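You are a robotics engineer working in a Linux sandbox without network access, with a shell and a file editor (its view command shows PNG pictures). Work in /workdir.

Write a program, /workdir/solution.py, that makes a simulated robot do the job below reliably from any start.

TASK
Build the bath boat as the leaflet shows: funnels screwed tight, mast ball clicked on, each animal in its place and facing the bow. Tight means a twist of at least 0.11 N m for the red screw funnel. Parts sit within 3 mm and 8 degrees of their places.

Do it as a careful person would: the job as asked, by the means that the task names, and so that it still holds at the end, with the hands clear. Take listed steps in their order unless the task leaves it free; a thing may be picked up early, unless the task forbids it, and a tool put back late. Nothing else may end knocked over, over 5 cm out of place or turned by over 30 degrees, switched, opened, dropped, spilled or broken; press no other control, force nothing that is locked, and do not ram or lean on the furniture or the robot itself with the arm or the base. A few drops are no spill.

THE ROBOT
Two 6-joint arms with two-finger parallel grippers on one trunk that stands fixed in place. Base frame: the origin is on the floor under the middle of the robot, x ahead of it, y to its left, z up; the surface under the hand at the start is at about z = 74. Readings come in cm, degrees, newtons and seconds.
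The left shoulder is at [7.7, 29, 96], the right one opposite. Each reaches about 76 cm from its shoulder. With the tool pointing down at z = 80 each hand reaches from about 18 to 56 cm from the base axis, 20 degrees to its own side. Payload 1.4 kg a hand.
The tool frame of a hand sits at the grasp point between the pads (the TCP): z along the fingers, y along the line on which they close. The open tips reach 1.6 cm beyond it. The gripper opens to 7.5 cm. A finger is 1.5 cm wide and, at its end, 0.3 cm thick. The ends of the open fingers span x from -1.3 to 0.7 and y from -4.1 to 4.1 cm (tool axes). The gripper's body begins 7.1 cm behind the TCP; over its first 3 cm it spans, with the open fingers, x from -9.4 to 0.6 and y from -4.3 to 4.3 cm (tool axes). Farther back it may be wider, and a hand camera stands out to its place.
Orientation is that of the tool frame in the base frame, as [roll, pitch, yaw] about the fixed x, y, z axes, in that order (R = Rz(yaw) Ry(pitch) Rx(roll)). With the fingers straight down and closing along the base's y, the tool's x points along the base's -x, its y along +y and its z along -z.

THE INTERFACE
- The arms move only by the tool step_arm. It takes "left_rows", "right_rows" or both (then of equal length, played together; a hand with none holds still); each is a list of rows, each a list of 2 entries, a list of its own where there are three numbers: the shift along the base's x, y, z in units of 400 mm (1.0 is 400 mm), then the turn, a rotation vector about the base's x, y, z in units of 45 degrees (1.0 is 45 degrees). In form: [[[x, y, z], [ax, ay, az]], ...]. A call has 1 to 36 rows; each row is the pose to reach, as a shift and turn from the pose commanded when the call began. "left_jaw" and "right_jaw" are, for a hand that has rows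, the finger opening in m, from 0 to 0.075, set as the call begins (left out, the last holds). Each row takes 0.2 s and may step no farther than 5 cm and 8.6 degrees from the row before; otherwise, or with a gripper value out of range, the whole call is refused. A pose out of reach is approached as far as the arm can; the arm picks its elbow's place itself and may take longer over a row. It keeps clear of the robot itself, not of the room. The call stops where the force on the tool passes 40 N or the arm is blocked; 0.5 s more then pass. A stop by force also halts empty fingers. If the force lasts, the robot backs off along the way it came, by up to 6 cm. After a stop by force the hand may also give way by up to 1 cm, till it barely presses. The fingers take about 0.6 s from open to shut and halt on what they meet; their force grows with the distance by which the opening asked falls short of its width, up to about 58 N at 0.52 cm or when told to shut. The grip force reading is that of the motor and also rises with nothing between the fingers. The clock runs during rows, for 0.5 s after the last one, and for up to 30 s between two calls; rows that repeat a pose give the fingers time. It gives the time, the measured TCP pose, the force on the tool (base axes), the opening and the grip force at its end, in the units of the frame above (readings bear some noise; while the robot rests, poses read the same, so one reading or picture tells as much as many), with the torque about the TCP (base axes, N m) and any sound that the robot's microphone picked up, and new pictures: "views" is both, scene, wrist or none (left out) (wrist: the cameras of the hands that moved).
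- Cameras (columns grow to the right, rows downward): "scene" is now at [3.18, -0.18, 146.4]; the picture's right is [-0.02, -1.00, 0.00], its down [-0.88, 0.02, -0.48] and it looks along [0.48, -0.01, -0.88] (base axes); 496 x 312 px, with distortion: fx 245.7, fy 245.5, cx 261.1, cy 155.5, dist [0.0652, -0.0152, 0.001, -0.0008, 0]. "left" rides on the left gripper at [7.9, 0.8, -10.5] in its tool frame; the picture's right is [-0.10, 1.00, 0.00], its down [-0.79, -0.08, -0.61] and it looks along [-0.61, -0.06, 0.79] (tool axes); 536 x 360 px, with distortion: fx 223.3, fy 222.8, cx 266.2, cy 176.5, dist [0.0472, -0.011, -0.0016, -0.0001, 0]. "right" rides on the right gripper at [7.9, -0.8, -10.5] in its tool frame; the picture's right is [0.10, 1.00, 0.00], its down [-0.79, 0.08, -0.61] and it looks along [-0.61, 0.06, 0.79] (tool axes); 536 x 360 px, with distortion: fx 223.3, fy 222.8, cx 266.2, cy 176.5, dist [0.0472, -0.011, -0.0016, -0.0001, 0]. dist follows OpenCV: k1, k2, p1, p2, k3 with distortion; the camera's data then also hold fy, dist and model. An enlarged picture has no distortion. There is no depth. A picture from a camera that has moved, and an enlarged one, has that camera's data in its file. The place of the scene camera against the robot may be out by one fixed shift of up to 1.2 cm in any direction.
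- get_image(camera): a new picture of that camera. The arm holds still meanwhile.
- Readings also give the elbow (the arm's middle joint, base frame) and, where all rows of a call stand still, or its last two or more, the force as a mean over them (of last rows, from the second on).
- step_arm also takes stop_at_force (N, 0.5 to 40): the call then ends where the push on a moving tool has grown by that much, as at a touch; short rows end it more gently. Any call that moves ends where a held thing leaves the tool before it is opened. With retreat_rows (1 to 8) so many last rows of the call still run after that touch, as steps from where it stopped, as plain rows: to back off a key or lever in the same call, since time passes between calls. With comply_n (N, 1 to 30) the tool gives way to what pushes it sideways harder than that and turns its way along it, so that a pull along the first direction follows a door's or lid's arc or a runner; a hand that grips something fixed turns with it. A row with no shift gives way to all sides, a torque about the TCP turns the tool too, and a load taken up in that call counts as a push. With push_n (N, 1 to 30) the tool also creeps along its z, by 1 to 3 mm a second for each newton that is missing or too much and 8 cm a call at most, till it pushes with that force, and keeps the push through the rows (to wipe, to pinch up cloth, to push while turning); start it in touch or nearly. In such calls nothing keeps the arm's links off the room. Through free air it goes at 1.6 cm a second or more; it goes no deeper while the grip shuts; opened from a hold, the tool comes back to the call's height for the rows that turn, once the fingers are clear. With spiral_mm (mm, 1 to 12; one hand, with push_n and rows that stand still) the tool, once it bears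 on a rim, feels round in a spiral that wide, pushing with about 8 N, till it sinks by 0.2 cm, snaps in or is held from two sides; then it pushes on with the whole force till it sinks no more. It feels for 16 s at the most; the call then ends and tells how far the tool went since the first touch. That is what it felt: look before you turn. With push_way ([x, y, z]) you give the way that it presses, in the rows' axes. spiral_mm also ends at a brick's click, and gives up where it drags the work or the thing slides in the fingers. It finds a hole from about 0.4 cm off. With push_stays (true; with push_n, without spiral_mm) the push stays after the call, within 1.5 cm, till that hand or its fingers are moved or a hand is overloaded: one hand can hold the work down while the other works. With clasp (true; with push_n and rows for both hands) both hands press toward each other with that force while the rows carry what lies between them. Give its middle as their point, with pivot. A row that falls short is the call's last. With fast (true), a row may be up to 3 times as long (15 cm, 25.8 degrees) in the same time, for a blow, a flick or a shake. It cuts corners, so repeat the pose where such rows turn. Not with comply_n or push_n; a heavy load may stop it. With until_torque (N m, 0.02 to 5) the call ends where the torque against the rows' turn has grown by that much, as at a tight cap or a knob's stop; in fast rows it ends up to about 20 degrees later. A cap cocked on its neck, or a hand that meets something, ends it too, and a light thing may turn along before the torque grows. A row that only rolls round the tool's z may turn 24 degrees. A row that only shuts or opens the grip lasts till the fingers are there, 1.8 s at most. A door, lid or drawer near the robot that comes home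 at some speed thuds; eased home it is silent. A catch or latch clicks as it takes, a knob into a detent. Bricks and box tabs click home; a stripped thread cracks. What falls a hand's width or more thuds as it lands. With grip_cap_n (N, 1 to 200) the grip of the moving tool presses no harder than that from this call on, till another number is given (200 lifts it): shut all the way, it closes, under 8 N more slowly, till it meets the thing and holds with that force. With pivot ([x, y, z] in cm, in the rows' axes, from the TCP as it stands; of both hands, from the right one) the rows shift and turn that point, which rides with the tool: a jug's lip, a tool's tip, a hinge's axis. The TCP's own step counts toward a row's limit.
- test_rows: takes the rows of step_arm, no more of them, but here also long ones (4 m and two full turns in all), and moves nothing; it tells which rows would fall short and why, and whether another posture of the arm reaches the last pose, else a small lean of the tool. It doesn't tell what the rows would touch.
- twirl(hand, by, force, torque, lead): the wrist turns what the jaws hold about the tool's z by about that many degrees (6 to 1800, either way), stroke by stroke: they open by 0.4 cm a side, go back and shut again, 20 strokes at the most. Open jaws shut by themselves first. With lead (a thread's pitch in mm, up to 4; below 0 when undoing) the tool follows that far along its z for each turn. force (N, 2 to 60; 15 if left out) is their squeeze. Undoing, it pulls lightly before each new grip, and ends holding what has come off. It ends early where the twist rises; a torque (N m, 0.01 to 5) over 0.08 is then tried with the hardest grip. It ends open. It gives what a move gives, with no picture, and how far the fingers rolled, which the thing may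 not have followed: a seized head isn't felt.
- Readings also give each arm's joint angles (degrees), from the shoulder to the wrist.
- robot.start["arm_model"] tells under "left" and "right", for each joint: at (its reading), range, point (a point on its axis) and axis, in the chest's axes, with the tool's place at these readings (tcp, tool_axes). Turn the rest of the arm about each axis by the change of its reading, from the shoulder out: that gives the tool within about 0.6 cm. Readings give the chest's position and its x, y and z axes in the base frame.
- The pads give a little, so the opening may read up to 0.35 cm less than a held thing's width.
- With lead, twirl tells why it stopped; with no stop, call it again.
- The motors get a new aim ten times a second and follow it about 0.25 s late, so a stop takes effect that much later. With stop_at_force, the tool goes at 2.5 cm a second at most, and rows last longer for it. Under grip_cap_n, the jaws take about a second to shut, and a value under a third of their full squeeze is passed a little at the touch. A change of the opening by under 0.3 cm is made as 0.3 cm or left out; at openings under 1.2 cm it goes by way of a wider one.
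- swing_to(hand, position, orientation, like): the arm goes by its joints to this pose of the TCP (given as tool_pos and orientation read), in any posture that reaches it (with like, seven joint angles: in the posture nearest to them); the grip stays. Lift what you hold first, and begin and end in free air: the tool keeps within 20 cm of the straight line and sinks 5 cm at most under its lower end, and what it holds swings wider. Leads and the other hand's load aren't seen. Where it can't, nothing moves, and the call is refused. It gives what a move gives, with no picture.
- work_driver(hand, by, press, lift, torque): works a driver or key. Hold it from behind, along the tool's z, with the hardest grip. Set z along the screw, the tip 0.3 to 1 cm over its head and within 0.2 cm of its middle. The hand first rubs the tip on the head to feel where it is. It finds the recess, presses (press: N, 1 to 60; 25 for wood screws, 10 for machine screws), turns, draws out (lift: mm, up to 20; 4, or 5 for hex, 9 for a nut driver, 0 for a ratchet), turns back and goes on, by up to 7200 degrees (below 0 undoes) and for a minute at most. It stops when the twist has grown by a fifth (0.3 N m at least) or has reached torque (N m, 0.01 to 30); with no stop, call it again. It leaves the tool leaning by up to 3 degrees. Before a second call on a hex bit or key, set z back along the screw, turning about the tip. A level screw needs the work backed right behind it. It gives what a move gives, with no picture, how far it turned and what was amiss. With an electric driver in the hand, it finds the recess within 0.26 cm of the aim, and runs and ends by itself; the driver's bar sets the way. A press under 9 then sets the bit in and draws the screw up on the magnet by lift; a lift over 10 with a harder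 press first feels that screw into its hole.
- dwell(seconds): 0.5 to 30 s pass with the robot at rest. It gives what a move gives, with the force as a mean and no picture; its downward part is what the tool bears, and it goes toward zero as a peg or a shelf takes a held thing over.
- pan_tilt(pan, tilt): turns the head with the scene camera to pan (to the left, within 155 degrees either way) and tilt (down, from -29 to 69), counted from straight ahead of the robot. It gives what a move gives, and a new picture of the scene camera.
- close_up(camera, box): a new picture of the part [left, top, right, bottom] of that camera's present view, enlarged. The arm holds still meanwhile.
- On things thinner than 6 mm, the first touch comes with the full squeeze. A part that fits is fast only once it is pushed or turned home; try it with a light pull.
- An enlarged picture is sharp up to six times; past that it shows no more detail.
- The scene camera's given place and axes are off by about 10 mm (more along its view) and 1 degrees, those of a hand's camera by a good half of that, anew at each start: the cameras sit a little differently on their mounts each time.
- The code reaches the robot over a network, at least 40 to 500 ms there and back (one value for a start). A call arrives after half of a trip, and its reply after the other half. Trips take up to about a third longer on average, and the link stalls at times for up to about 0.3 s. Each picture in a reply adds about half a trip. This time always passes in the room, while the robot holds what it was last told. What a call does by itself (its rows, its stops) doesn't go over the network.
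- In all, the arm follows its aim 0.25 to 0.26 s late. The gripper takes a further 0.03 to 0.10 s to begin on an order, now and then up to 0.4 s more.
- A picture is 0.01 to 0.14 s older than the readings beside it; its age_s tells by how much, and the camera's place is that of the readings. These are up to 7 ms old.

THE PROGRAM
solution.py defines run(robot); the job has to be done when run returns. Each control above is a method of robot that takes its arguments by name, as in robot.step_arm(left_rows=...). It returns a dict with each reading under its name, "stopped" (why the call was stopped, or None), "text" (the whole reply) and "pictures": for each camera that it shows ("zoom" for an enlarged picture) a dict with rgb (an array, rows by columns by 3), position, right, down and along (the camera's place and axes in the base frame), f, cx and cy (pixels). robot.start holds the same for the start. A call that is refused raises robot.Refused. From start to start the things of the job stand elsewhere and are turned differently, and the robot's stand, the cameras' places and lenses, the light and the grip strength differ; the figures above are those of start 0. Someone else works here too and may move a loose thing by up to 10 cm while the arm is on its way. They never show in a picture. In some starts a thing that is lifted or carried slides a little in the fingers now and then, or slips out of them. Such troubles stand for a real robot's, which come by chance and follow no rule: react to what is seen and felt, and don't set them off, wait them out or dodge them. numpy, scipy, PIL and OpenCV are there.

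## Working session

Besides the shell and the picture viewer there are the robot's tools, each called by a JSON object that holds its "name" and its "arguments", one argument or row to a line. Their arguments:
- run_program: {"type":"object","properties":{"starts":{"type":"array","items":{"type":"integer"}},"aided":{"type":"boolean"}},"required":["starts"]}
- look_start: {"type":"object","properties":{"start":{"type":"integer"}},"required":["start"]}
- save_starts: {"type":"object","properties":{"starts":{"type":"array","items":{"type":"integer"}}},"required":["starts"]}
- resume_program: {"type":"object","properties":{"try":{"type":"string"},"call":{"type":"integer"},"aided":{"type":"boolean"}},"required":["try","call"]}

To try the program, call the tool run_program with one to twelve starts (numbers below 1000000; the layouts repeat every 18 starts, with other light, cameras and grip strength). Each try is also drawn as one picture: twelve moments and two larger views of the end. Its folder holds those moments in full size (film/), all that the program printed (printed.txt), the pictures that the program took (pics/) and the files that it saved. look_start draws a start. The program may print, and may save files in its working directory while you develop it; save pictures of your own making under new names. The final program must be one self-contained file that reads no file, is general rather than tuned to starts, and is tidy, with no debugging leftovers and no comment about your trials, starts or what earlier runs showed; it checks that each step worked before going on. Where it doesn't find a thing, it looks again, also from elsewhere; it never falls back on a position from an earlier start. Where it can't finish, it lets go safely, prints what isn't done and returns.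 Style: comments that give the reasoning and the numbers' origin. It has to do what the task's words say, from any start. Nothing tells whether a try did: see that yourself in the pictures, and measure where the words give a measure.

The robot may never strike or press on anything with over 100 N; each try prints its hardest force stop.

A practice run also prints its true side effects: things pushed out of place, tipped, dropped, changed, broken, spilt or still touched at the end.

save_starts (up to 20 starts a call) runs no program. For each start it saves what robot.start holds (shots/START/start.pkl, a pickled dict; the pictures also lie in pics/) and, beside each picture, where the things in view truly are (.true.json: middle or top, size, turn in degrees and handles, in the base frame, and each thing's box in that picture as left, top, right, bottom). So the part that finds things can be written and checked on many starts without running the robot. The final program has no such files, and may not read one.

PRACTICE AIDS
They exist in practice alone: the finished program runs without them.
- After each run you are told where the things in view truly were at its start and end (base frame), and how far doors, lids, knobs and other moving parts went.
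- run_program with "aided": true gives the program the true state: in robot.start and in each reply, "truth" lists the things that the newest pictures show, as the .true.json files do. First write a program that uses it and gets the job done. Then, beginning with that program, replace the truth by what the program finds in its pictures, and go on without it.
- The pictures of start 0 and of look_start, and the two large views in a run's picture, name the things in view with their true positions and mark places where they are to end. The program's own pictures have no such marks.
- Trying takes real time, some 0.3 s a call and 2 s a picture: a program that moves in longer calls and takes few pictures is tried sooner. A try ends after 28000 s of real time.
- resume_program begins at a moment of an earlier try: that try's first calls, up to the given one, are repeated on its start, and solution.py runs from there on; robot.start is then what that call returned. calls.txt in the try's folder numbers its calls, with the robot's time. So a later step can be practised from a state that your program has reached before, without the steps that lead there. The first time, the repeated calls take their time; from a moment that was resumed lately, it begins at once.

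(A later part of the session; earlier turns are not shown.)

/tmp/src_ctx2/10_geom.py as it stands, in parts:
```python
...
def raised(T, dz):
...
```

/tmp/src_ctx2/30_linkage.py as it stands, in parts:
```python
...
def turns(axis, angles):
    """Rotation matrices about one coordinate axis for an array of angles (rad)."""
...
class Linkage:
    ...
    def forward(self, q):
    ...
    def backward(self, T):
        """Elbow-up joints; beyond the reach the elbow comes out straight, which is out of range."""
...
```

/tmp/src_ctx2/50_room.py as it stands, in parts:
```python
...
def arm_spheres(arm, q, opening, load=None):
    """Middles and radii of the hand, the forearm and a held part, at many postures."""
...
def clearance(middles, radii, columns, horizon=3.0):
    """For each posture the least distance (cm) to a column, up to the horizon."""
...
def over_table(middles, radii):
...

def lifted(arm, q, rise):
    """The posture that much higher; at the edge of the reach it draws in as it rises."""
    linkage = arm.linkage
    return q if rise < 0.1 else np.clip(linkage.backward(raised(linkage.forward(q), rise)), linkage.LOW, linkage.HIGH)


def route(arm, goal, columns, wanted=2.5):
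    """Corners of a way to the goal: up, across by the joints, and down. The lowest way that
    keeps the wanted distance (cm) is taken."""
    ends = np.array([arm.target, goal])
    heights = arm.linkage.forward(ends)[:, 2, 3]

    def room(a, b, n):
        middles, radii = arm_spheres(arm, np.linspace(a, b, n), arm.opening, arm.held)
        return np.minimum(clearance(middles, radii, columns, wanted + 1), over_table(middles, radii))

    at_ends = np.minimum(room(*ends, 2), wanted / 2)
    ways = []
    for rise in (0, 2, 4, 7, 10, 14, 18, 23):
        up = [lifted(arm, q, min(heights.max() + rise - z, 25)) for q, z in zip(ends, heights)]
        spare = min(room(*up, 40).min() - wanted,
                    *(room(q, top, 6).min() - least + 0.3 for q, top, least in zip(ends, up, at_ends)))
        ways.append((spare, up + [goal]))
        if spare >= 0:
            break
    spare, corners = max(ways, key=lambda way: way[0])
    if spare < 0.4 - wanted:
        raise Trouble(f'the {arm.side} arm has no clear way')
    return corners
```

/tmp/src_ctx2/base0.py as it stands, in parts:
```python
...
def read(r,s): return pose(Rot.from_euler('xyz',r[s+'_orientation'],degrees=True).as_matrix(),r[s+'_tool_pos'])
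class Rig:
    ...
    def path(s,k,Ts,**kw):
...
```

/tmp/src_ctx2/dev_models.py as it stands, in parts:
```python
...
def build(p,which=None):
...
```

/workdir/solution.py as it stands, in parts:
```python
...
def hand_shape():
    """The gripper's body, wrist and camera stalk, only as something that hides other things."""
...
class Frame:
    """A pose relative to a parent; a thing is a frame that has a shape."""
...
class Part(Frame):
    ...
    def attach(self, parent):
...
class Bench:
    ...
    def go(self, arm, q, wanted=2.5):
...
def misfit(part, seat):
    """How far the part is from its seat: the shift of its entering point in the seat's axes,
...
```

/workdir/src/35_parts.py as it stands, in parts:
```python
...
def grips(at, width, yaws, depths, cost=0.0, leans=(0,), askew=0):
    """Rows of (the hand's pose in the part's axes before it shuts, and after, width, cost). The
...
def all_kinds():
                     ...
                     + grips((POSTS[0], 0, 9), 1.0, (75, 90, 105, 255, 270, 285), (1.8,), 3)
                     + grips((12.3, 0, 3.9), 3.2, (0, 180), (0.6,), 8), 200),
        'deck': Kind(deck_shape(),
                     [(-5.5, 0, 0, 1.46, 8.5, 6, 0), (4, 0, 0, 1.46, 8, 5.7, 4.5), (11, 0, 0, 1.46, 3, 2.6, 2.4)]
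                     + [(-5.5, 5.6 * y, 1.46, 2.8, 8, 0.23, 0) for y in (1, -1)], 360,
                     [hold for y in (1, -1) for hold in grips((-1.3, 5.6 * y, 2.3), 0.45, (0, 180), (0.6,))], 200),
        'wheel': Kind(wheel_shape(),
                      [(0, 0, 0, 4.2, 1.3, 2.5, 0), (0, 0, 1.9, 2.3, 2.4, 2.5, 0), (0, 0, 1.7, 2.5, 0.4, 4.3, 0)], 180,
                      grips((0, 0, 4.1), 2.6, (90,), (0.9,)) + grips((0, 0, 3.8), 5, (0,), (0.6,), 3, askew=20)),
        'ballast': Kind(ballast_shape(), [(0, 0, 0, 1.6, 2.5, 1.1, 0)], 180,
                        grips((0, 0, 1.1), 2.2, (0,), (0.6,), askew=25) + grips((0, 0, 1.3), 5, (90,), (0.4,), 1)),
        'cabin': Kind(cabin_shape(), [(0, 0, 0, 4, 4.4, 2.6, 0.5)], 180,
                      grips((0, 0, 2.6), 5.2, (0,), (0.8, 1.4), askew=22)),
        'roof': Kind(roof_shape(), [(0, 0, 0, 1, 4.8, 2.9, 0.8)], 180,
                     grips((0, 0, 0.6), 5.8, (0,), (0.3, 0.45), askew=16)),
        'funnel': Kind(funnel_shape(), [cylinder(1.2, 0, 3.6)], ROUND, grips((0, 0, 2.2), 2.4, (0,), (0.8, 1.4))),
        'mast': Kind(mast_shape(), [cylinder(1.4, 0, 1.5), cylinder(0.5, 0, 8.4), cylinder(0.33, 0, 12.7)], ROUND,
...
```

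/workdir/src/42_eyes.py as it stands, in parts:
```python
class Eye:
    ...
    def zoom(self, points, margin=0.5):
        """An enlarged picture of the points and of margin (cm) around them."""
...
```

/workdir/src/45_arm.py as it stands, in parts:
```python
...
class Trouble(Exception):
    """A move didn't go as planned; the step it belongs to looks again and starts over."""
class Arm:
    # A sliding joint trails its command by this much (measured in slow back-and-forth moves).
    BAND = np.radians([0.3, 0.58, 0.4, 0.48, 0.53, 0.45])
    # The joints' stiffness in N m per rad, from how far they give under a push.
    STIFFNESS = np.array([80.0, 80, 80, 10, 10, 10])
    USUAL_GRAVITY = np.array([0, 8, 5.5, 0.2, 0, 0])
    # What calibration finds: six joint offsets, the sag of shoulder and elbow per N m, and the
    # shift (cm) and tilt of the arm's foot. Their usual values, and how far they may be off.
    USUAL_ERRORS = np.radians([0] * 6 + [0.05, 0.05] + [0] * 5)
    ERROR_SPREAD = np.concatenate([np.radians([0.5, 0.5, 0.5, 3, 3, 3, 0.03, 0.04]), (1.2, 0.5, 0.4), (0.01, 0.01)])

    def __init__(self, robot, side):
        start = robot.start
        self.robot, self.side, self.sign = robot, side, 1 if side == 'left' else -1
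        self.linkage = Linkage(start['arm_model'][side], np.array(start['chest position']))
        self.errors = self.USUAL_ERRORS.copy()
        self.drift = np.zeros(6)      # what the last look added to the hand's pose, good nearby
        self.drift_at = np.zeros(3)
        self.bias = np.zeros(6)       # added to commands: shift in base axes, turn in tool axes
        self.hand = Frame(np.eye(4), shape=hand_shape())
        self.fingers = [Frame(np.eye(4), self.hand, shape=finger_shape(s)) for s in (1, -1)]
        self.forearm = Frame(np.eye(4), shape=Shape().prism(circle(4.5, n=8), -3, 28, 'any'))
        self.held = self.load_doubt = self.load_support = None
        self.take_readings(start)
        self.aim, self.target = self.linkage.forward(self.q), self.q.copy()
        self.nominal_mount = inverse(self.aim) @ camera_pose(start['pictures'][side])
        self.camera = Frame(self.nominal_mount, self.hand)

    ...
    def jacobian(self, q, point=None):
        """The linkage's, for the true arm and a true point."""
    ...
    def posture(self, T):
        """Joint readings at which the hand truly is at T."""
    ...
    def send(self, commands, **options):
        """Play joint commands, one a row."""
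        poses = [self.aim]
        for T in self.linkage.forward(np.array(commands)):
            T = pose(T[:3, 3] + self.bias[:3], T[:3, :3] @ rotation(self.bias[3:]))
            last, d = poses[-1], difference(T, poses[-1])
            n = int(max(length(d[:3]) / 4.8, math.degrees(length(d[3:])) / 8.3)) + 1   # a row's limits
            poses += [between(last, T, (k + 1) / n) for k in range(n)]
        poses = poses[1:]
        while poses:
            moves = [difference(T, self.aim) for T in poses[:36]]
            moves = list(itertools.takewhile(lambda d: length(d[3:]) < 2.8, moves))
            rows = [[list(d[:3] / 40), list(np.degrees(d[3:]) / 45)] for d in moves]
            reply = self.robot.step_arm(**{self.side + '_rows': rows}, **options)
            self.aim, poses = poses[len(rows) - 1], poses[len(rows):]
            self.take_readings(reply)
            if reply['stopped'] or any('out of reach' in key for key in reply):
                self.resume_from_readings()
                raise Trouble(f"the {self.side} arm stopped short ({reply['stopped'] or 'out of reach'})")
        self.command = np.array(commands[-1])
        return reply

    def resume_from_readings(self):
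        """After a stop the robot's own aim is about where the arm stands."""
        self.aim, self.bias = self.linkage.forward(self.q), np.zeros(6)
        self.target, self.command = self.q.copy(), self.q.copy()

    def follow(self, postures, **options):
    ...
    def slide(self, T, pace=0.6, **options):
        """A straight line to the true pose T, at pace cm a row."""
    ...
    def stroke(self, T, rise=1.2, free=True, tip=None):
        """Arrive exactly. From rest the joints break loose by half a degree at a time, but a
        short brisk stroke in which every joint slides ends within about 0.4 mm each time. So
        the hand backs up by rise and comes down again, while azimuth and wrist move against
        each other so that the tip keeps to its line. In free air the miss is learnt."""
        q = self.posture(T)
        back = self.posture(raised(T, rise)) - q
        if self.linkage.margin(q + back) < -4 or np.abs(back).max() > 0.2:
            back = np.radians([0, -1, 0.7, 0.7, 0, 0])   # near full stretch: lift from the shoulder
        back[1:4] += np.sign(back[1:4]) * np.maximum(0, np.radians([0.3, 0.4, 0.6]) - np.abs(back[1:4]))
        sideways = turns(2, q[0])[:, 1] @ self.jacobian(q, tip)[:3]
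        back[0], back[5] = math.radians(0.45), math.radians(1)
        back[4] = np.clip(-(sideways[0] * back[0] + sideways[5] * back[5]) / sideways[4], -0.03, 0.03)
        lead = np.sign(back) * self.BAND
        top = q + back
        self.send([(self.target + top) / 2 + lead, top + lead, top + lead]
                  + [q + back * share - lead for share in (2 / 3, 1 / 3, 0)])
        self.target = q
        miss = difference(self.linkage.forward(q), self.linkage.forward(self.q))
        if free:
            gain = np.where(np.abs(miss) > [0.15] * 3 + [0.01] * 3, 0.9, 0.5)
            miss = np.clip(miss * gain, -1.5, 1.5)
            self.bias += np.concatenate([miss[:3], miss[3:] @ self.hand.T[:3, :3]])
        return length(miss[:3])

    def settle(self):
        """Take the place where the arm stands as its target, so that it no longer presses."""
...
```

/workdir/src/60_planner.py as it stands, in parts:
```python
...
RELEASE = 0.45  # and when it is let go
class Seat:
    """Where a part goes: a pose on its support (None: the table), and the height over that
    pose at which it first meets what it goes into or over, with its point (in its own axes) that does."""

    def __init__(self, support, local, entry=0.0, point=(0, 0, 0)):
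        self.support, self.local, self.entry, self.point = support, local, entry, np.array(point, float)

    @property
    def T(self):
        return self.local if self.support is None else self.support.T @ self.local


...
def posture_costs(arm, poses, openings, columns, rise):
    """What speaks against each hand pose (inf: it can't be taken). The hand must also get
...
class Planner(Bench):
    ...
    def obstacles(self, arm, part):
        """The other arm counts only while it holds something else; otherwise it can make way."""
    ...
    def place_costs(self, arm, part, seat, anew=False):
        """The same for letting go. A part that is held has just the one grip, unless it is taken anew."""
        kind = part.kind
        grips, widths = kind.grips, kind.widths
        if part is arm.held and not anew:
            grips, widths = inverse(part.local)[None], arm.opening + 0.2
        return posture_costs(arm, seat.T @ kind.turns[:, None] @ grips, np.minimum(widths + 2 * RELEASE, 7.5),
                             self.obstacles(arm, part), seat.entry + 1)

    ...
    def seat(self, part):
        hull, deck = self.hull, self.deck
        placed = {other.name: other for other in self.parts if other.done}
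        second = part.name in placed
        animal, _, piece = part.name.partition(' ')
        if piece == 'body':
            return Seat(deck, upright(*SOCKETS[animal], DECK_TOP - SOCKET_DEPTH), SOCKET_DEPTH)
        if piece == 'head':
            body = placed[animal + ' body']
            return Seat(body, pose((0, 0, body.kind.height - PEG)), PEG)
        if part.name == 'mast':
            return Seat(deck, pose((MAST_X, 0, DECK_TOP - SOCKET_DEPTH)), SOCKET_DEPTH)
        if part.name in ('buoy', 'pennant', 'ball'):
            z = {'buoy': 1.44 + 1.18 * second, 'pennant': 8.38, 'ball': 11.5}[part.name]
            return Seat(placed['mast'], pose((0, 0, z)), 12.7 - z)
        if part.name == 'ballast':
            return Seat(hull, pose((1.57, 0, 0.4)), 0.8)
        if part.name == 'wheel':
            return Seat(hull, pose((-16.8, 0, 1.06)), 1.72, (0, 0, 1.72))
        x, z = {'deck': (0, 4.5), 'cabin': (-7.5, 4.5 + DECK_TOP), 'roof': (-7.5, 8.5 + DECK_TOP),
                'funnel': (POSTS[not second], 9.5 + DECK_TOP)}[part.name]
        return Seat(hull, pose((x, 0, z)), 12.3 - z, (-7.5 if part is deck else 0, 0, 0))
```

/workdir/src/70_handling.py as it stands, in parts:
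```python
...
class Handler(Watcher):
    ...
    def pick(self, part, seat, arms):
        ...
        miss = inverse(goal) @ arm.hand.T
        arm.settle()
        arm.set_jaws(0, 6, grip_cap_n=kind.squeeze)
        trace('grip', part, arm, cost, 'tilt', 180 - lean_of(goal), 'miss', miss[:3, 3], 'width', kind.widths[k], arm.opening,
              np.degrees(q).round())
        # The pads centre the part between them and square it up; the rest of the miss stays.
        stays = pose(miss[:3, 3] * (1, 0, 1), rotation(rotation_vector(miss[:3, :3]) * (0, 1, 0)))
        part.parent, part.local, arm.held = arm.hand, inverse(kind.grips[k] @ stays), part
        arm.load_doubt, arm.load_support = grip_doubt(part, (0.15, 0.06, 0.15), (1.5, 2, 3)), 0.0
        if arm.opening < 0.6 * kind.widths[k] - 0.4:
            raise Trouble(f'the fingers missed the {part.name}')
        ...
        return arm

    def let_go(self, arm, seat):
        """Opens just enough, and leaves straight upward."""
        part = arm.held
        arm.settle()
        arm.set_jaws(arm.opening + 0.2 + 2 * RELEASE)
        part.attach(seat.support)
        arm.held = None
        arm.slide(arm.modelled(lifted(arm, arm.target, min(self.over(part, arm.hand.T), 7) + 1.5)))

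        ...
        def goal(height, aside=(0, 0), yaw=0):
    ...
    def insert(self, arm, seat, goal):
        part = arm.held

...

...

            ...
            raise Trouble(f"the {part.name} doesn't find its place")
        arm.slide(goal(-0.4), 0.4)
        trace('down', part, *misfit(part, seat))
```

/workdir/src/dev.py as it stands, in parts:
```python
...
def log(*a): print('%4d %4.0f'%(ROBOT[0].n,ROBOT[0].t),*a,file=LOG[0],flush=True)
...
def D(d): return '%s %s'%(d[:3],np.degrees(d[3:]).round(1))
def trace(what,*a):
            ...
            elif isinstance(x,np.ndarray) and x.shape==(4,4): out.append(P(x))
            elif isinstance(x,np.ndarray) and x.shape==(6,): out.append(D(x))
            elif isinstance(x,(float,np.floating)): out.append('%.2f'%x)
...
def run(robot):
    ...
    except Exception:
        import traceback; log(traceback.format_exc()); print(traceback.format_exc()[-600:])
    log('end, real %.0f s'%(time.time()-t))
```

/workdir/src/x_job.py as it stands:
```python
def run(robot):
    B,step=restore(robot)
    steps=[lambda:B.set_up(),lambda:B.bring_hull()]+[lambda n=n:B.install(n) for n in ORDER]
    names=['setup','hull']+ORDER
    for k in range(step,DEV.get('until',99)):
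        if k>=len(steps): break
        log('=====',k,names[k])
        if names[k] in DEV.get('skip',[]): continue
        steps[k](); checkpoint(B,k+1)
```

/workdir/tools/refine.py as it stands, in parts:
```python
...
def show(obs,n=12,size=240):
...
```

View /workdir/runs/013_start2/film.png

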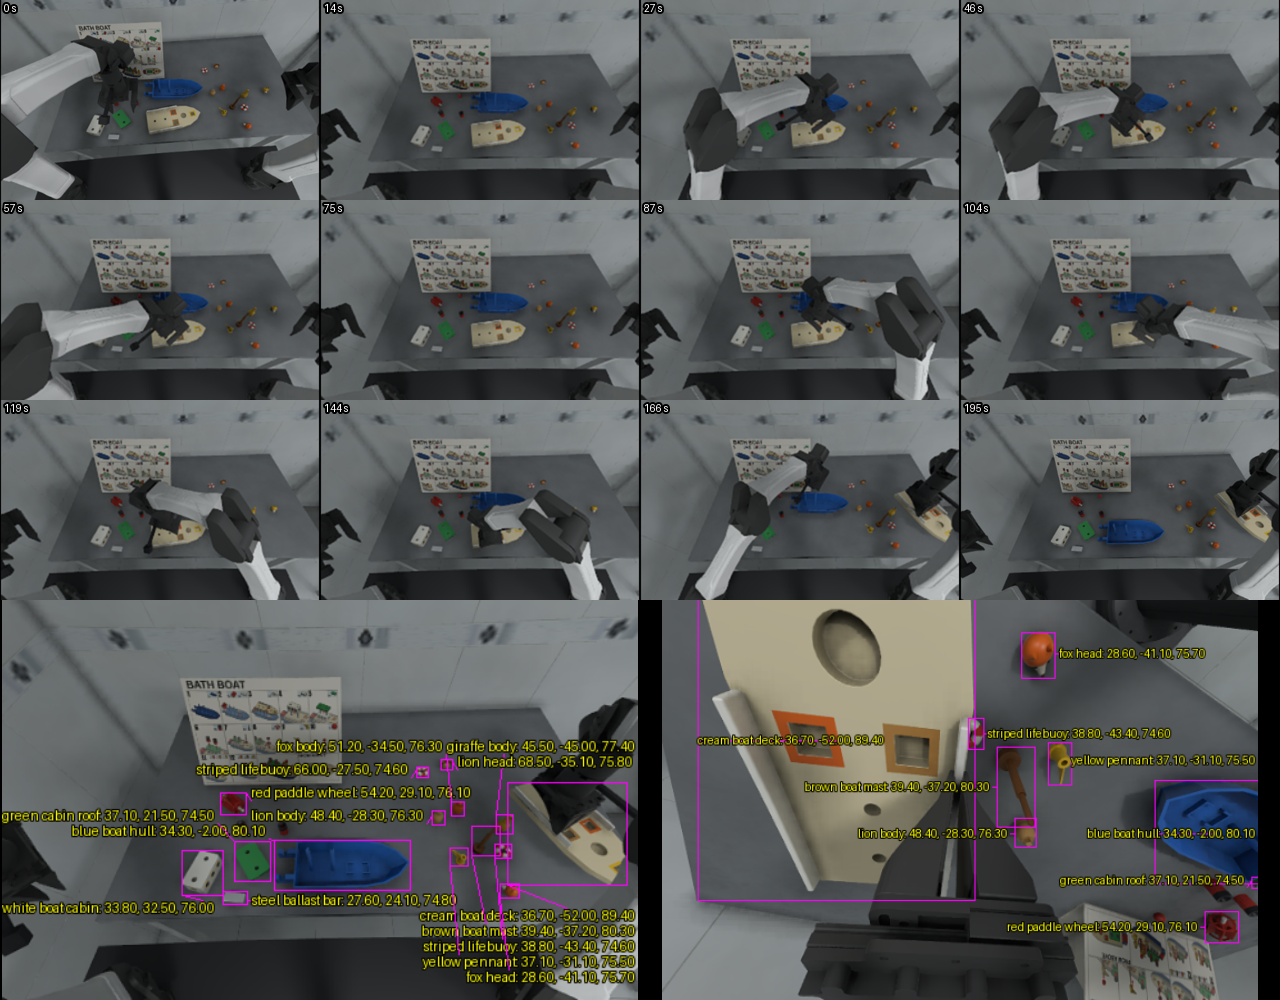

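```bash
cd /workdir; sed -n 112,122p runs/013_start2/calls.txt | cut -c1-330; python - <<'E'
def sub(f,a,b,n=1):
    s=open(f).read(); assert s.count(a)>=1,(f,a); open(f,'w').write(s.replace(a,b))
f='src/50_room.py'
s=open(f).read(); a=s.index('def lifted')
s=s[:a]+'''def lifted(arm, q, rise):
    """The posture that much higher; at the edge of the reach it draws in as it rises."""
    linkage = arm.linkage
    poses = np.tile(raised(linkage.forward(q), rise), (100, 1, 1))
    poses[:, :3, 3] -= np.outer(np.arange(100) * 0.15, turns(2, q[0])[:, 0])
    options = linkage.backward(poses)
    bent = options[:, 2] > min(q[2] - 1e-3, math.radians(18))
    return np.clip(options[bent.argmax() if bent.any() else -1], np.minimum(linkage.LOW, q), np.maximum(linkage.HIGH, q))


def route(arm, goal, columns, wanted=2.5):
    """Corners of a way to the goal: up, across by the joints, and down. The lowest way that
    keeps the wanted distance (cm) is taken."""

    def room(a, b, n):
        middles, radii = arm_spheres(arm, np.linspace(a, b, n), arm.opening, arm.held)
        return np.minimum(clearance(middles, radii, columns, wanted + 1), over_table(middles, radii))

    def climbs(q):
        """Postures above an end; on the way up nothing may come nearer than it is there."""
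        found, least = [(0, q)], min(room(q, q, 1)[0], wanted / 2) - 0.35
        for rise in (2, 4, 7, 10, 13, 16, 20, 24):
            top = lifted(arm, q, rise)
            if room(found[-1][1], top, 4).min() < least:
                break
            found.append((rise, top))
        return found

    ups, downs = climbs(arm.target), climbs(goal)
    best = (-np.inf, None)
    for i, k in sorted(np.ndindex(len(ups), len(downs)), key=lambda pair: ups[pair[0]][0] + downs[pair[1]][0]):
        spare = room(ups[i][1], downs[k][1], 36).min()
        if spare > best[0] + 0.1:
            best = spare, [top for _, top in ups[1:i + 1] + downs[k::-1]]
        if spare >= wanted:
            break
    if best[0] < 0.4:
        raise Trouble(f'the {arm.side} arm has no clear way')
    return best[1]
'''
open(f,'w').write(s)
sub('src/45_arm.py',"        self.command = np.array(commands[-1])\n","")
sub('src/45_arm.py',"        self.target, self.command = self.q.copy(), self.q.copy()\n","        self.settle()\n")
sub('src/45_arm.py',"        if free:\n","        trace('stroke', self, miss, np.degrees(self.q - q).round(1), np.degrees(back).round(1))\n        if free:\n")
sub('src/dev.py',"x.shape==(6,): out.append(D(x))","x.shape==(6,) and abs(x[3:]).max()<.6 and not (x==x.round(1)).all(): out.append(D(x))")
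E
echo '{"until":7,"resume":"runs/013_start2/ck01.pkl"}' > dev.json; python tools/build.py src/x_job.py src/dev.py; head -5 runs/013_start2/calls.txt | cut -c1-200
```

```text
112 162.3 s step_arm
113 163.9 s step_arm
114 165.7 s step_arm
115 165.8 s close_up
116 167.7 s step_arm
117 170.1 s step_arm
118 171.9 s step_arm
119 173.7 s step_arm
120 175.5 s step_arm
121 175.6 s get_image
122 175.7 s close_up
1 4.1 s step_arm
2 6.7 s step_arm
3 7.8 s pan_tilt
4 8.0 s close_up
5 8.2 s close_up
```

{"name": "resume_program", "arguments": {
  "try": "runs/013_start2",
  "call": 98
}}

```text
start 2: the program ran to its end; ended at 239 s after 57 calls; force stops 0; side effects: none; picture: runs/014_start2/film.png
truly, at the start (base frame, cm): blue boat hull middle [51.8, -6.9, 80.1], turned -94.0 degrees; steel ballast bar middle [27.6, 24.1, 74.8], turned -97.0 degrees; cream boat deck middle [35.4, -5.9, 75.4], turned -82.0 degrees; white boat cabin middle [33.8, 32.5, 76.0], turned -16.0 degrees; green cabin roof middle [37.1, 21.5, 74.5], turned 35.0 degrees; brown boat mast middle [39.4, -37.2, 80.3], turned -83.0 degrees; striped lifebuoy middle [38.8, -43.4, 74.6], turned 113.0 degrees; striped lifebuoy middle [66.0, -27.5, 74.6], turned -107.0 degrees; yellow pennant middle [37.1, -31.1, 75.5], turned -140.0 degrees; giraffe body middle [45.5, -45.0, 77.4], turned -128.0 degrees; giraffe head middle [48.1, -57.9, 75.8], turned 165.0 degrees; lion body middle [48.4, -28.3, 76.3], turned 144.0 degrees; lion head middle [68.5, -35.1, 75.8], turned 3.0 degrees; fox body middle [51.2, -34.5, 76.3], turned 91.0 degrees; fox head middle [28.6, -41.1, 75.7], turned 52.0 degrees; red screw funnel middle [45.6, 14.1, 75.8], turned 12.0 degrees
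truly, at the end (base frame, cm): blue boat hull middle [34.3, -2.0, 80.1], turned -90.0 degrees; steel ballast bar middle [27.6, 24.1, 74.8], turned -97.0 degrees; red paddle wheel middle [54.7, 29.0, 76.1], turned -40.0 degrees; cream boat deck middle [52.0, -6.4, 75.4], turned -90.0 degrees; white boat cabin middle [33.8, 32.5, 76.0], turned -16.0 degrees; green cabin roof middle [37.1, 21.5, 74.5], turned 35.0 degrees; brown boat mast middle [39.4, -37.2, 80.3], turned -83.0 degrees; striped lifebuoy middle [38.8, -43.4, 74.6], turned 113.0 degrees; striped lifebuoy middle [66.0, -27.5, 74.6], turned -107.0 degrees; yellow pennant middle [37.1, -31.1, 75.5], turned -140.0 degrees; giraffe body middle [45.5, -45.0, 77.4], turned -128.0 degrees; giraffe head middle [48.1, -57.9, 75.8], turned 165.0 degrees; lion body middle [48.4, -28.3, 76.3], turned 144.0 degrees; lion head middle [68.5, -35.1, 75.8], turned 3.0 degrees; fox body middle [51.2, -34.5, 76.3], turned 91.0 degrees; fox head middle [28.6, -41.1, 75.7], turned 52.0 degrees
.follow([self.linkage.backward(between(A, B, (k + 1) / n)) for k in range(n)], **options)
    ~~~~~~~~~~~^^^^^^^^^^^^^^^^^^^^^^^^^^^^^^^^^^^^^^^^^^^^^^^^^^^^^^^^^^^^^^^^^^^^^^^^^^^^^^^^^^
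  File "solution.py", line 1256, in follow
    reply = self.send(postures + np.sign(steps) * moving * self.BAND, **options)
  File "solution.py", line 1243, in send
    raise Trouble(f"the {self.side} arm stopped short ({reply['stopped'] or 'out of reach'})")
<run_path>.Trouble: the left arm stopped short (stopped in row 3 (left hand): the held thing left the tool; the commanded pose is now the measured one)
```

```bash
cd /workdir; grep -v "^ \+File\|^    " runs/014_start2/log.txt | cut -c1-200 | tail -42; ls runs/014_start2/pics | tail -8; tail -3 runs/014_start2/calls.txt
```

```text
  98    0 ===== 1 hull
 101  139 stroke right [0.06 0.11 0.06] [0.1 0.2 0. ] [ 0.1 -0.2  0.5 -0.4  0.3  0.1] [ 0.4 -1.4 -0.9  2.3  1.1  1. ]
 102  139 refind deck 0.84 [-0.01  0.06  0.01] [ 0. -0. -0.]
 103  141 stroke right [ 0.02 -0.05  0.02] [-0.2  0.1  0. ] [ 0.1 -0.1  0.2 -0.3 -0.   0.1] [ 0.4 -1.6 -0.7  2.3  1.1  1. ]
 105  144 stroke right [-0.06 -0.03 -0.07] [-0.1 -0.4 -0.3] [-0.2  0.1 -0.4  0.5 -0.4 -0.5] [ 0.4 -1.6 -0.6  2.2  1.1  1. ]
 106  146 grip deck right 0.07 tilt 0.01 miss [-0.02 -0.06 -0.07] width 0.45 0.44 [ 52.  36.  94.  49.  -1. -46.]
 109  148 load deck 0.90
 113  164 stroke left [ 0.1  -0.02  0.48] [-0.1 -0.4  0. ] [ 0.   0.1  0.7 -0.5  0.2 -0.1] [ 0.4  0.7 -4.1  3.4  1.7  1. ]
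 114  164 refind hull 0.84 [0.05 0.03 0.  ] [0.  0.  0.1]
 115  166 stroke left [-0.01 -0.07  0.09] [-0.2 -0.1  0. ] [ 0.   0.2 -0.2  0.2 -0.1  0.1] [ 0.4  0.3 -3.1  2.9  1.7  1. ]
 117  170 stroke left [-0.1   0.02 -0.52] [ 0.3  0.6 -0. ] [ 0.  -0.8  0.6 -0.4 -0.1  0. ] [ 0.4 -0.6 -1.6  2.2  1.7  1. ]
 118  172 grip hull left 1.02 tilt 30.00 miss [-0.34  0.04 -0.4 ] width 1.00 0.92 [-37.  57.  43.  49.   0.  -4.]
 121  174 load hull 0.80
 123  180 stroke left [ 0.5  -0.55  0.26] [-1.3 -0.8 -0.1] [-0.1 -0.2  0.4  1.3 -0.4 -0.1] [ 0.4 -1.4 -1.3  2.6  1.4  1. ]
 125  180 load hull 0.80
 126  182 stroke left [ 0.13 -0.12 -0.11] [ 0.1 -0.2  0. ] [ 0.1 -0.4  0.3  0.2  0.2 -0. ] [ 0.4 -1.4 -1.2  2.6  1.4  1. ]
 132  188 confirm hull [-0.   -0.04  0.  ] 0.01 -0.19 0.87
 136  207 stroke right [ 0.25 -0.08  0.24] [-0.1 -0.7 -0.2] [ 0.1  0.3 -0.   0.2 -0.5 -0.1] [ 0.4 -0.9 -1.1  2.   1.4  1. ]
 138  207 load deck 0.90
 139  209 stroke right [0.08 0.08 0.52] [ 0.1 -0.7 -0.1] [-0.1  0.9 -0.5  0.3 -0.3 -0.2] [ 0.4 -0.9 -1.   1.9  1.4  1. ]
 145  214 confirm deck [ 0.14 -0.09  0.  ] 0.02 0.10 0.93
 145  214 CHECKPOINT 2 call 145
 145  214 ===== 2 wheel
 149  229 stroke left [-0.46  0.55 -0.61] [-0.6  1.5  0.3] [-0.9 -0.5 -0.1 -0.6 -0.9 -0.4] [ 0.4 -1.  -1.2  2.2  1.4  1. ]
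 150  229 refind wheel 0.74 [-0.04  0.18 -0.  ] [ 0.   0.  -0.8]
 151  232 stroke left [-0.17  0.11 -0.21] [-0.2  0.3 -0.3] [-0.2  0.  -0.5  0.3 -0.4 -0.5] [ 0.4 -1.2 -0.9  2.1  1.4  1. ]
 153  235 stroke left [-0.1  -0.02 -0.11] [-0.1  0.3 -0.1] [-0.  -0.1  0.1 -0.2 -0.1 -0. ] [ 0.4 -1.3 -0.7  2.   1.4  1. ]
 154  236 grip wheel left 3.93 tilt 30.00 miss [-0.12 -0.06 -0.06] width 2.60 2.90 [ -5.  45.  74.  42. -22. -53.]
 155  238   STOPPED stopped in row 3 (left hand): the held thing left the tool; the commanded pose is now the measured one
 155  238 Traceback (most recent call last):
<run_path>.Trouble: the left arm stopped short (stopped in row 3 (left hand): the held thing left the tool; the commanded pose is now the measured one)

 155  238 end, real 78 s
172_right.json
172_right.png
173_zoom.json
173_zoom.png
174_zoom.json
174_zoom.png
180_zoom.json
180_zoom.png
153 234.6 s step_arm
154 236.4 s step_arm
155 238.5 s step_arm
```

```bash
cd /workdir; ls runs/014_start2/film runs/014_start2/fits; python - <<'E'
import cv2,numpy as np,glob
d='runs/014_start2/'
a=cv2.imread(sorted(glob.glob(d+'pics/*zoom.png'))[-1]); f=cv2.imread(d+'film.png')
b=f[600:,640:]
h=400; r=lambda x:cv2.resize(x,(int(x.shape[1]*h/x.shape[0]),h))
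cv2.imwrite('pics/a.png',np.hstack([r(a),r(b)]))
E
```

```text
runs/014_start2/film:
00_0s.png
01_18s.png
02_39s.png
03_51s.png
04_68s.png
05_87s.png
06_104s.png
07_128s.png
08_155s.png
09_174s.png
10_214s.png
11_239s.png

runs/014_start2/fits:
0109_load.jpg
0121_load.jpg
0125_load.jpg
0132_confirm.jpg
0138_load.jpg
0145_confirm.jpg
```

View /workdir/pics/a.png

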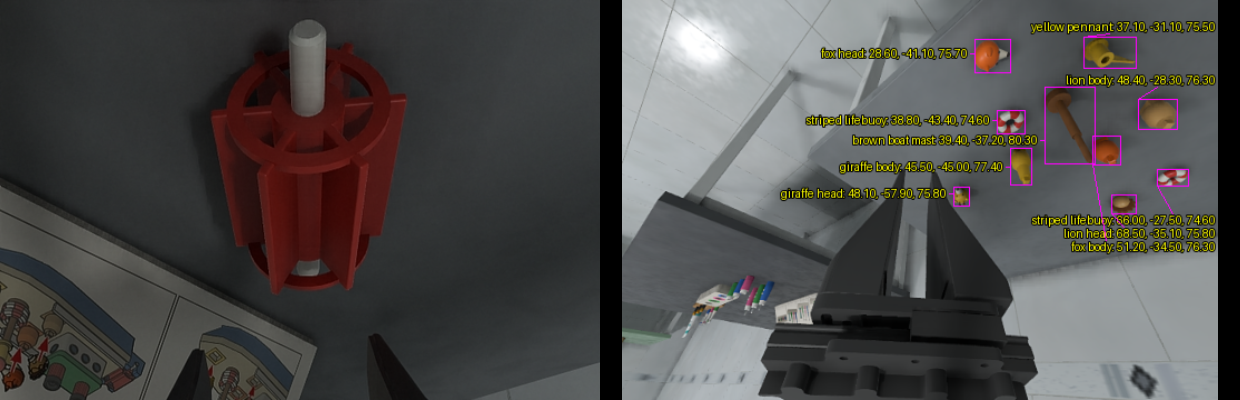

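```bash
cd /workdir; cat > tools/ed.py <<'E'
def sub(f,a,b):
    f='/workdir/src/'+f; s=open(f).read(); assert s.count(a)>=1,(f,a); open(f,'w').write(s.replace(a,b))
def cut(f,a,b,new):
    f='/workdir/src/'+f; s=open(f).read(); i=s.index(a); k=s.index(b,i) if b else len(s); open(f,'w').write(s[:i]+new+s[k:])
E
cat > tools/show.sh <<'E'
#!/bin/bash
# show.sh RUNDIR [grep -v pattern] [tail]
grep -v "^ \+File\|^    \|^$\|Traceback" /workdir/runs/$1*/log.txt | grep -v "${2:-zzzz}" | cut -c1-190 | tail -${3:-60}
E
chmod +x tools/show.sh
cat > tools/go.sh <<'E'
#!/bin/bash
# go.sh 'json' : write dev.json and build the dev program
cd /workdir; echo "$1" > dev.json; python tools/build.py ${2:-src/x_job.py} src/dev.py; python -m pyflakes solution.py 2>/dev/null | grep -v "imported but unused\|redefinition" | head; python -c "import ast;ast.parse(open('solution.py').read())"
E
chmod +x tools/go.sh
python - <<'E'
import sys; sys.path.insert(0,'tools')
from ed import *
cut('45_arm.py',"        back = self.posture(raised(T, rise)) - q\n","        lead = np.sign(back)",'''        J = turns(2, -q[0]) @ self.jacobian(q, tip)[:3]   # outward, sideways and upward
        out, _, up = J[:, 1:4] @ self.BACKINGS.T
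        back = np.radians([0.45, 0, 0, 0, 0, 1])
        back[1:4] = self.BACKINGS[np.argmin((out / 0.05) ** 2 + ((up - rise) / 0.15) ** 2
                                            + (self.BACKINGS.sum(1) / 0.03) ** 2)]
        back[4] = np.clip(-(J[1] @ back) / J[1, 4], -0.03, 0.03)
''')
sub('45_arm.py',"[(self.target + top) / 2 + lead, top + lead, top + lead]","[(self.target + top) / 2 + lead, top + 1.5 * lead, top + 1.5 * lead]")
sub('45_arm.py',"    # The joints' stiffness in N m","""    # Ways to back up with shoulder, elbow and wrist so that each turns far enough to slide.
    BACKINGS = np.radians(list(itertools.product(np.arange(-3, -0.9, 0.1), np.arange(-3, -0.5, 0.15),
                                                 np.arange(0.8, 5, 0.15))))
    # The joints' stiffness in N m""")
sub('35_parts.py',"grips((0, 0, 4.1), 2.6, (90,), (0.9,)) + grips((0, 0, 3.8), 5, (0,), (0.6,), 3, askew=20)),","grips((0, 0, 3.7), 5, (0,), (0.7,), askew=20) + grips((0, 0, 2.1), 4.8, (90,), (0.6,), 3)),")
sub('60_planner.py','''in its own axes) that does."""

    def __init__(self, support, local, entry=0.0, point=(0, 0, 0)):
        self.support, self.local, self.entry, self.point = support, local, entry, np.array(point, float)
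''','''in its own axes) that does. It is let go when it has fall (cm) still to go."""

    def __init__(self, support, local, entry=0.0, point=(0, 0, 0), fall=0.0):
        self.support, self.local, self.entry, self.fall = support, local, entry, fall
        self.point = np.array(point, float)
''')
sub('60_planner.py',"1.72, (0, 0, 1.72))","1.72, (0, 0, 1.72), 0.8)")
sub('60_planner.py',"posture_costs(arm, seat.T @ kind.turns[:, None] @ grips, np.minimum(widths + 2 * RELEASE, 7.5),\n                             self.obstacles(arm, part), seat.entry + 1)","posture_costs(arm, raised(seat.T, seat.fall) @ kind.turns[:, None] @ grips,\n                             np.minimum(widths + 2 * RELEASE, 7.5), self.obstacles(arm, part), seat.entry + 1 - seat.fall)")
sub('70_handling.py',"arm.slide(goal(-0.4), 0.4)","arm.slide(goal(seat.fall or -0.4), 0.4)")
sub('70_handling.py',"        part = arm.held\n        arm.settle()\n","        part, arm.bias = arm.held, arm.free_bias\n        arm.settle()\n")
sub('70_handling.py',"        arm.load_doubt, arm.load_support = grip","        arm.free_bias = arm.bias.copy()\n        arm.load_doubt, arm.load_support = grip")
sub('70_handling.py',"        part.attach(seat.support)\n","        part.attach(seat.support)\n        part.local = raised(part.local, -max(misfit(part, seat)[0][2], 0) if seat.fall else 0)\n")
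sub('45_arm.py',"        self.hand = Frame(np.eye(4), shape=hand_shape())","        self.free_bias = np.zeros(6)  # the same without a load\n        self.hand = Frame(np.eye(4), shape=hand_shape())")
E
tools/go.sh '{"until":7,"resume":"runs/014_start2/ck02.pkl"}'
```

```text
(no output)
```

{"name": "resume_program", "arguments": {
  "try": "runs/014_start2",
  "call": 145
}}

```text
start 2: the program ran to its end; ended at 290 s after 56 calls; force stops 0; side effects: boat ballast is still touched; picture: runs/015_start2/film.png
truly, at the start (base frame, cm): blue boat hull middle [51.8, -6.9, 80.1], turned -94.0 degrees; steel ballast bar middle [27.6, 24.1, 74.8], turned -97.0 degrees; cream boat deck middle [35.4, -5.9, 75.4], turned -82.0 degrees; white boat cabin middle [33.8, 32.5, 76.0], turned -16.0 degrees; green cabin roof middle [37.1, 21.5, 74.5], turned 35.0 degrees; brown boat mast middle [39.4, -37.2, 80.3], turned -83.0 degrees; striped lifebuoy middle [38.8, -43.4, 74.6], turned 113.0 degrees; striped lifebuoy middle [66.0, -27.5, 74.6], turned -107.0 degrees; yellow pennant middle [37.1, -31.1, 75.5], turned -140.0 degrees; giraffe body middle [45.5, -45.0, 77.4], turned -128.0 degrees; giraffe head middle [48.1, -57.9, 75.8], turned 165.0 degrees; lion body middle [48.4, -28.3, 76.3], turned 144.0 degrees; lion head middle [68.5, -35.1, 75.8], turned 3.0 degrees; fox body middle [51.2, -34.5, 76.3], turned 91.0 degrees; fox head middle [28.6, -41.1, 75.7], turned 52.0 degrees; red screw funnel middle [45.6, 14.1, 75.8], turned 12.0 degrees
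truly, at the end (base frame, cm): blue boat hull middle [34.0, -2.0, 80.1], turned -89.0 degrees; steel ballast bar middle [34.2, -5.9, 76.7], turned -89.0 degrees; red paddle wheel middle [33.8, 12.5, 77.3], turned -89.0 degrees; cream boat deck middle [51.9, -6.4, 75.4], turned -90.0 degrees; white boat cabin middle [33.8, 32.5, 76.0], turned -16.0 degrees; brown boat mast middle [39.4, -37.2, 80.3], turned -83.0 degrees; striped lifebuoy middle [38.8, -43.4, 74.6], turned 113.0 degrees; striped lifebuoy middle [66.0, -27.5, 74.6], turned -107.0 degrees; yellow pennant middle [37.1, -31.1, 75.5], turned -140.0 degrees; giraffe body middle [45.5, -45.0, 77.4], turned -128.0 degrees; giraffe head middle [48.1, -57.9, 75.8], turned 165.0 degrees; lion body middle [48.4, -28.3, 76.3], turned 144.0 degrees; lion head middle [68.5, -35.1, 75.8], turned 3.0 degrees; fox body middle [51.2, -34.5, 76.3], turned 91.0 degrees; fox head middle [28.6, -41.1, 75.7], turned 52.0 degrees; red screw funnel middle [45.6, 14.1, 75.8], turned 12.0 degrees
self.seat(part))
    ~~~~~~~~~^^^^^^^^^^^^^^^^^^^^^^^
  File "solution.py", line 2057, in move
    self.place(arm, seat)
    ~~~~~~~~~~^^^^^^^^^^^
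  File "solution.py", line 2007, in place
    self.insert(arm, seat, goal)
    ~~~~~~~~~~~^^^^^^^^^^^^^^^^^
  File "solution.py", line 2024, in insert
    self.measure(arm, seat)
    ~~~~~~~~~~~~^^^^^^^^^^^
  File "solution.py", line 1890, in measure
    doubt = self.see_load(arm, pictures[:2])
  File "solution.py", line 1871, in see_load
    raise Trouble(f"the {part.name} isn't in the fingers")
<run_path>.Trouble: the ballast isn't in the fingers
```

```bash
cd /workdir; sed -i 's/print(traceback.format_exc()\[-600:\])/print(traceback.format_exc().strip().split("\\n")[-1][:150])/' src/dev.py; tools/show.sh 015; ls runs/015*/fits
```

```text
 145    0 ===== 2 wheel
 149  230 stroke left [-0.49  0.51 -0.81] [ 1.5  1.  -0. ] [-0.1 -0.5 -0.6 -0.1  1.3 -0.8] [ 0.4 -1.3 -0.8  1.9  1.5  1. ]
 150  230 refind wheel 0.87 [-0.02  0.21 -0.  ] [ 0.   0.  -0.4]
 151  232 stroke left [-0.06  0.04 -0.03] [ 0.4 -0.2  0.1] [ 0.1  0.2 -0.5  0.5  0.4  0.1] [ 0.4 -1.4 -0.6  1.9  1.5  1. ]
 153  235 stroke left [-0.17 -0.08 -0.08] [0.2 0.4 0. ] [ 0.2  0.  -0.1 -0.3  0.2  0.1] [ 0.4 -1.4 -0.6  2.   1.5  1. ]
 154  237 grip wheel left 5.86 tilt 30.00 miss [-0.11  0.17 -0.02] width 5.00 4.92 [ 4. 43. 79. 35. 22. 38.]
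 157  239 load wheel 0.87
 159  246 stroke left [-0.36  0.27 -0.73] [ 0.7  0.8 -0.3] [-0.  -0.9 -0.5  0.2  0.2 -0.5] [ 0.4 -1.9 -0.9  2.6  0.9  1. ]
 162  246 load wheel 0.92
 162  246 measure wheel [0.12 0.51 3.36] 1.14 0.30 ['0.87', '0.84'] drift [ 0.06  0.01 -0.05] [-0.  -0.1  0. ]
 163  249 stroke left [ 0.37 -0.2   0.91] [-0.7 -1.2  0.1] [ 0.   1.5  0.3 -0.3 -0.1  0.2] [ 0.4 -1.5 -1.5  3.4  0.9  1. ]
 166  249 load wheel 0.84
 166  249 measure wheel [-0.2  -0.08  1.47] 1.36 -1.04 ['0.81', '0.81'] drift [ 0.05  0.04 -0.1 ] [-0.  -0.1  0.1]
 167  252 stroke left [-0.41  0.17 -0.87] [ 0.5  1.3 -0.4] [-0.  -1.5 -0.3  0.1 -0.1 -0.5] [ 0.4 -2.1 -0.6  2.3  0.8  1. ]
 170  252 load wheel 0.89
 170  252 measure wheel [0.21 0.46 3.35] 1.44 0.60 ['0.86', '0.85'] drift [ 0.06  0.02 -0.04] [-0.1 -0.2  0.1]
 171  254 stroke left [ 0.21 -0.17  0.73] [-0.2 -0.2  0.2] [ 0.1  0.9  0.9 -1.3  0.   0.4] [ 0.4 -2.  -0.8  2.4  0.9  1. ]
 174  254 load wheel 0.88
 174  254 measure wheel [-0.17 -0.17  1.63] 0.35 -0.49 ['0.84', '0.81'] drift [ 0.    0.02 -0.1 ] [-0.  -0.1  0. ]
 175  257 stroke left [ 0.12 -0.06  0.12] [-0.1 -0.9  0.2] [ 0.2  0.6 -0.6  1.   0.3  0.3] [ 0.4 -1.8 -1.2  3.2  0.9  1. ]
 175  257 try wheel 0 [-0.07 -0.17  1.  ] 0.90 -0.16 entry 1.72
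 176  258 down wheel [ 0.01 -0.17  0.62] 0.98 -0.21
 181  261 confirm wheel [0.03 0.03 0.14] 3.77 -0.81 0.60
 181  261 CHECKPOINT 3 call 181
 181  261 ===== 3 ballast
 184  268 stroke left [0.07 0.05 0.1 ] [ 0.   0.  -0.1] [-0.1  0.   0.3 -0.3  0.  -0.2] [ 0.4 -2.2 -0.9  3.1  0.9  1. ]
 185  268 refind ballast 0.98 [-0.13  0.08 -0.  ] [-0.  -0.  -0.8]
 186  270 stroke left [-0.03 -0.01  0.13] [ 0.1  0.1 -0.2] [ 0.1  0.2  0.1 -0.5  0.1 -0.1] [ 0.4 -2.4 -0.6  2.9  0.9  1. ]
 188  274 stroke left [-0.1   0.14  0.03] [0.1 0.1 0. ] [-0.2  0.1 -0.1 -0.2  0.  -0.2] [ 0.4 -2.4 -0.8  3.4  0.9  1. ]
 189  275 grip ballast left 2.42 tilt 0.00 miss [-0.11 -0.13  0.04] width 5.00 4.97 [-13.  21. 123.  36.   2.  -8.]
 192  277 load ballast 0.92
 194  287 stroke left [-0.16 -0.1   0.13] [-0.1  0.4  0.1] [ 0.1 -0.   0.3 -0.5 -0.4  0.2] [ 0.4 -1.2 -0.6  1.7  1.3  1. ]
 197  287 slid? ballast 0.44 [-0.23 -0.03  0.27] [-1.4 -2.  -0.9]
 197  287 slid? ballast 0.38 [-0.23 -0.03  0.28] [-1.4 -1.9 -0.8]
 197  287 slid? ballast 0.37 [-0.19 -0.03  0.27] [-1.4  0.2 -0.8]
 197  287 slid? ballast 0.35 [-0.77 -0.11 -0.11  0.01 -0.65  0.  ]
 197  287 load ballast 0.44
 197  287 measure ballast [0.01 0.56 1.38] 8.98 -0.00 ['0.36', '0.89'] drift [ 0.11 -0.04 -0.09] [ 0.1 -0.2  0.3]
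 198  290 stroke left [-0.1   0.04  0.19] [-0.4  0.2 -0. ] [-0.1  0.7 -1.   0.5 -0.4 -0.1] [ 0.4 -1.  -0.8  1.7  1.2  1. ]
 201  290 slid? ballast 0.22 [-0.59 -0.01 -0.47] [  0.2 -20.9  -0.3]
 201  290 slid? ballast 0.24 [ 0.15  0.04 -0.04] [-0.3  7.3 -0.2]
 201  290 slid? ballast 0.21 [ 0.18  0.06 -0.02] [-0.8 10.6 -0.6]
 201  290 slid? ballast 0.23 [-0.53 -0.   -0.26] [  0.  -29.2  -0.2]
 201  290 load ballast 0.25
<run_path>.Trouble: the ballast isn't in the fingers
 201  290 end, real 56 s
0157_load.jpg
0162_load.jpg
0162_measure.jpg
0166_load.jpg
0166_measure.jpg
0170_load.jpg
0170_measure.jpg
0174_load.jpg
0174_measure.jpg
0181_confirm.jpg
0192_load.jpg
0197_load.jpg
0197_measure.jpg
0201_load.jpg
```

```bash
cd /workdir; cat > tools/v.py <<'E'
# v.py RUN name1 name2 ... : stack overlay pictures into pics/a.png
import cv2,numpy as np,glob,sys
d=glob.glob('/workdir/runs/%s*'%sys.argv[1])[0] if '/' not in sys.argv[1] else sys.argv[1]
ims=[cv2.imread(sorted(glob.glob(f'{d}/fits/*{n}*')+glob.glob(f'{d}/pics/{n}*.png')+glob.glob(f'{d}/film/{n}*.png'))[-1]) for n in sys.argv[2:]]
rows=[[]]
for i in ims:
    if sum(x.shape[1] for x in rows[-1])+i.shape[1]>1620: rows.append([])
    rows[-1].append(i)
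rows=[np.hstack([np.pad(x,((0,max(y.shape[0] for y in r)-x.shape[0]),(0,0),(0,0))) for x in r]) for r in rows if r]
w=max(r.shape[1] for r in rows)
cv2.imwrite('/workdir/pics/a.png',np.vstack([np.pad(r,((0,0),(0,w-r.shape[1]),(0,0))) for r in rows]))
E
python tools/v.py 015 0170_measure 0181_confirm 0197_measure
```

```text
(no output)
```

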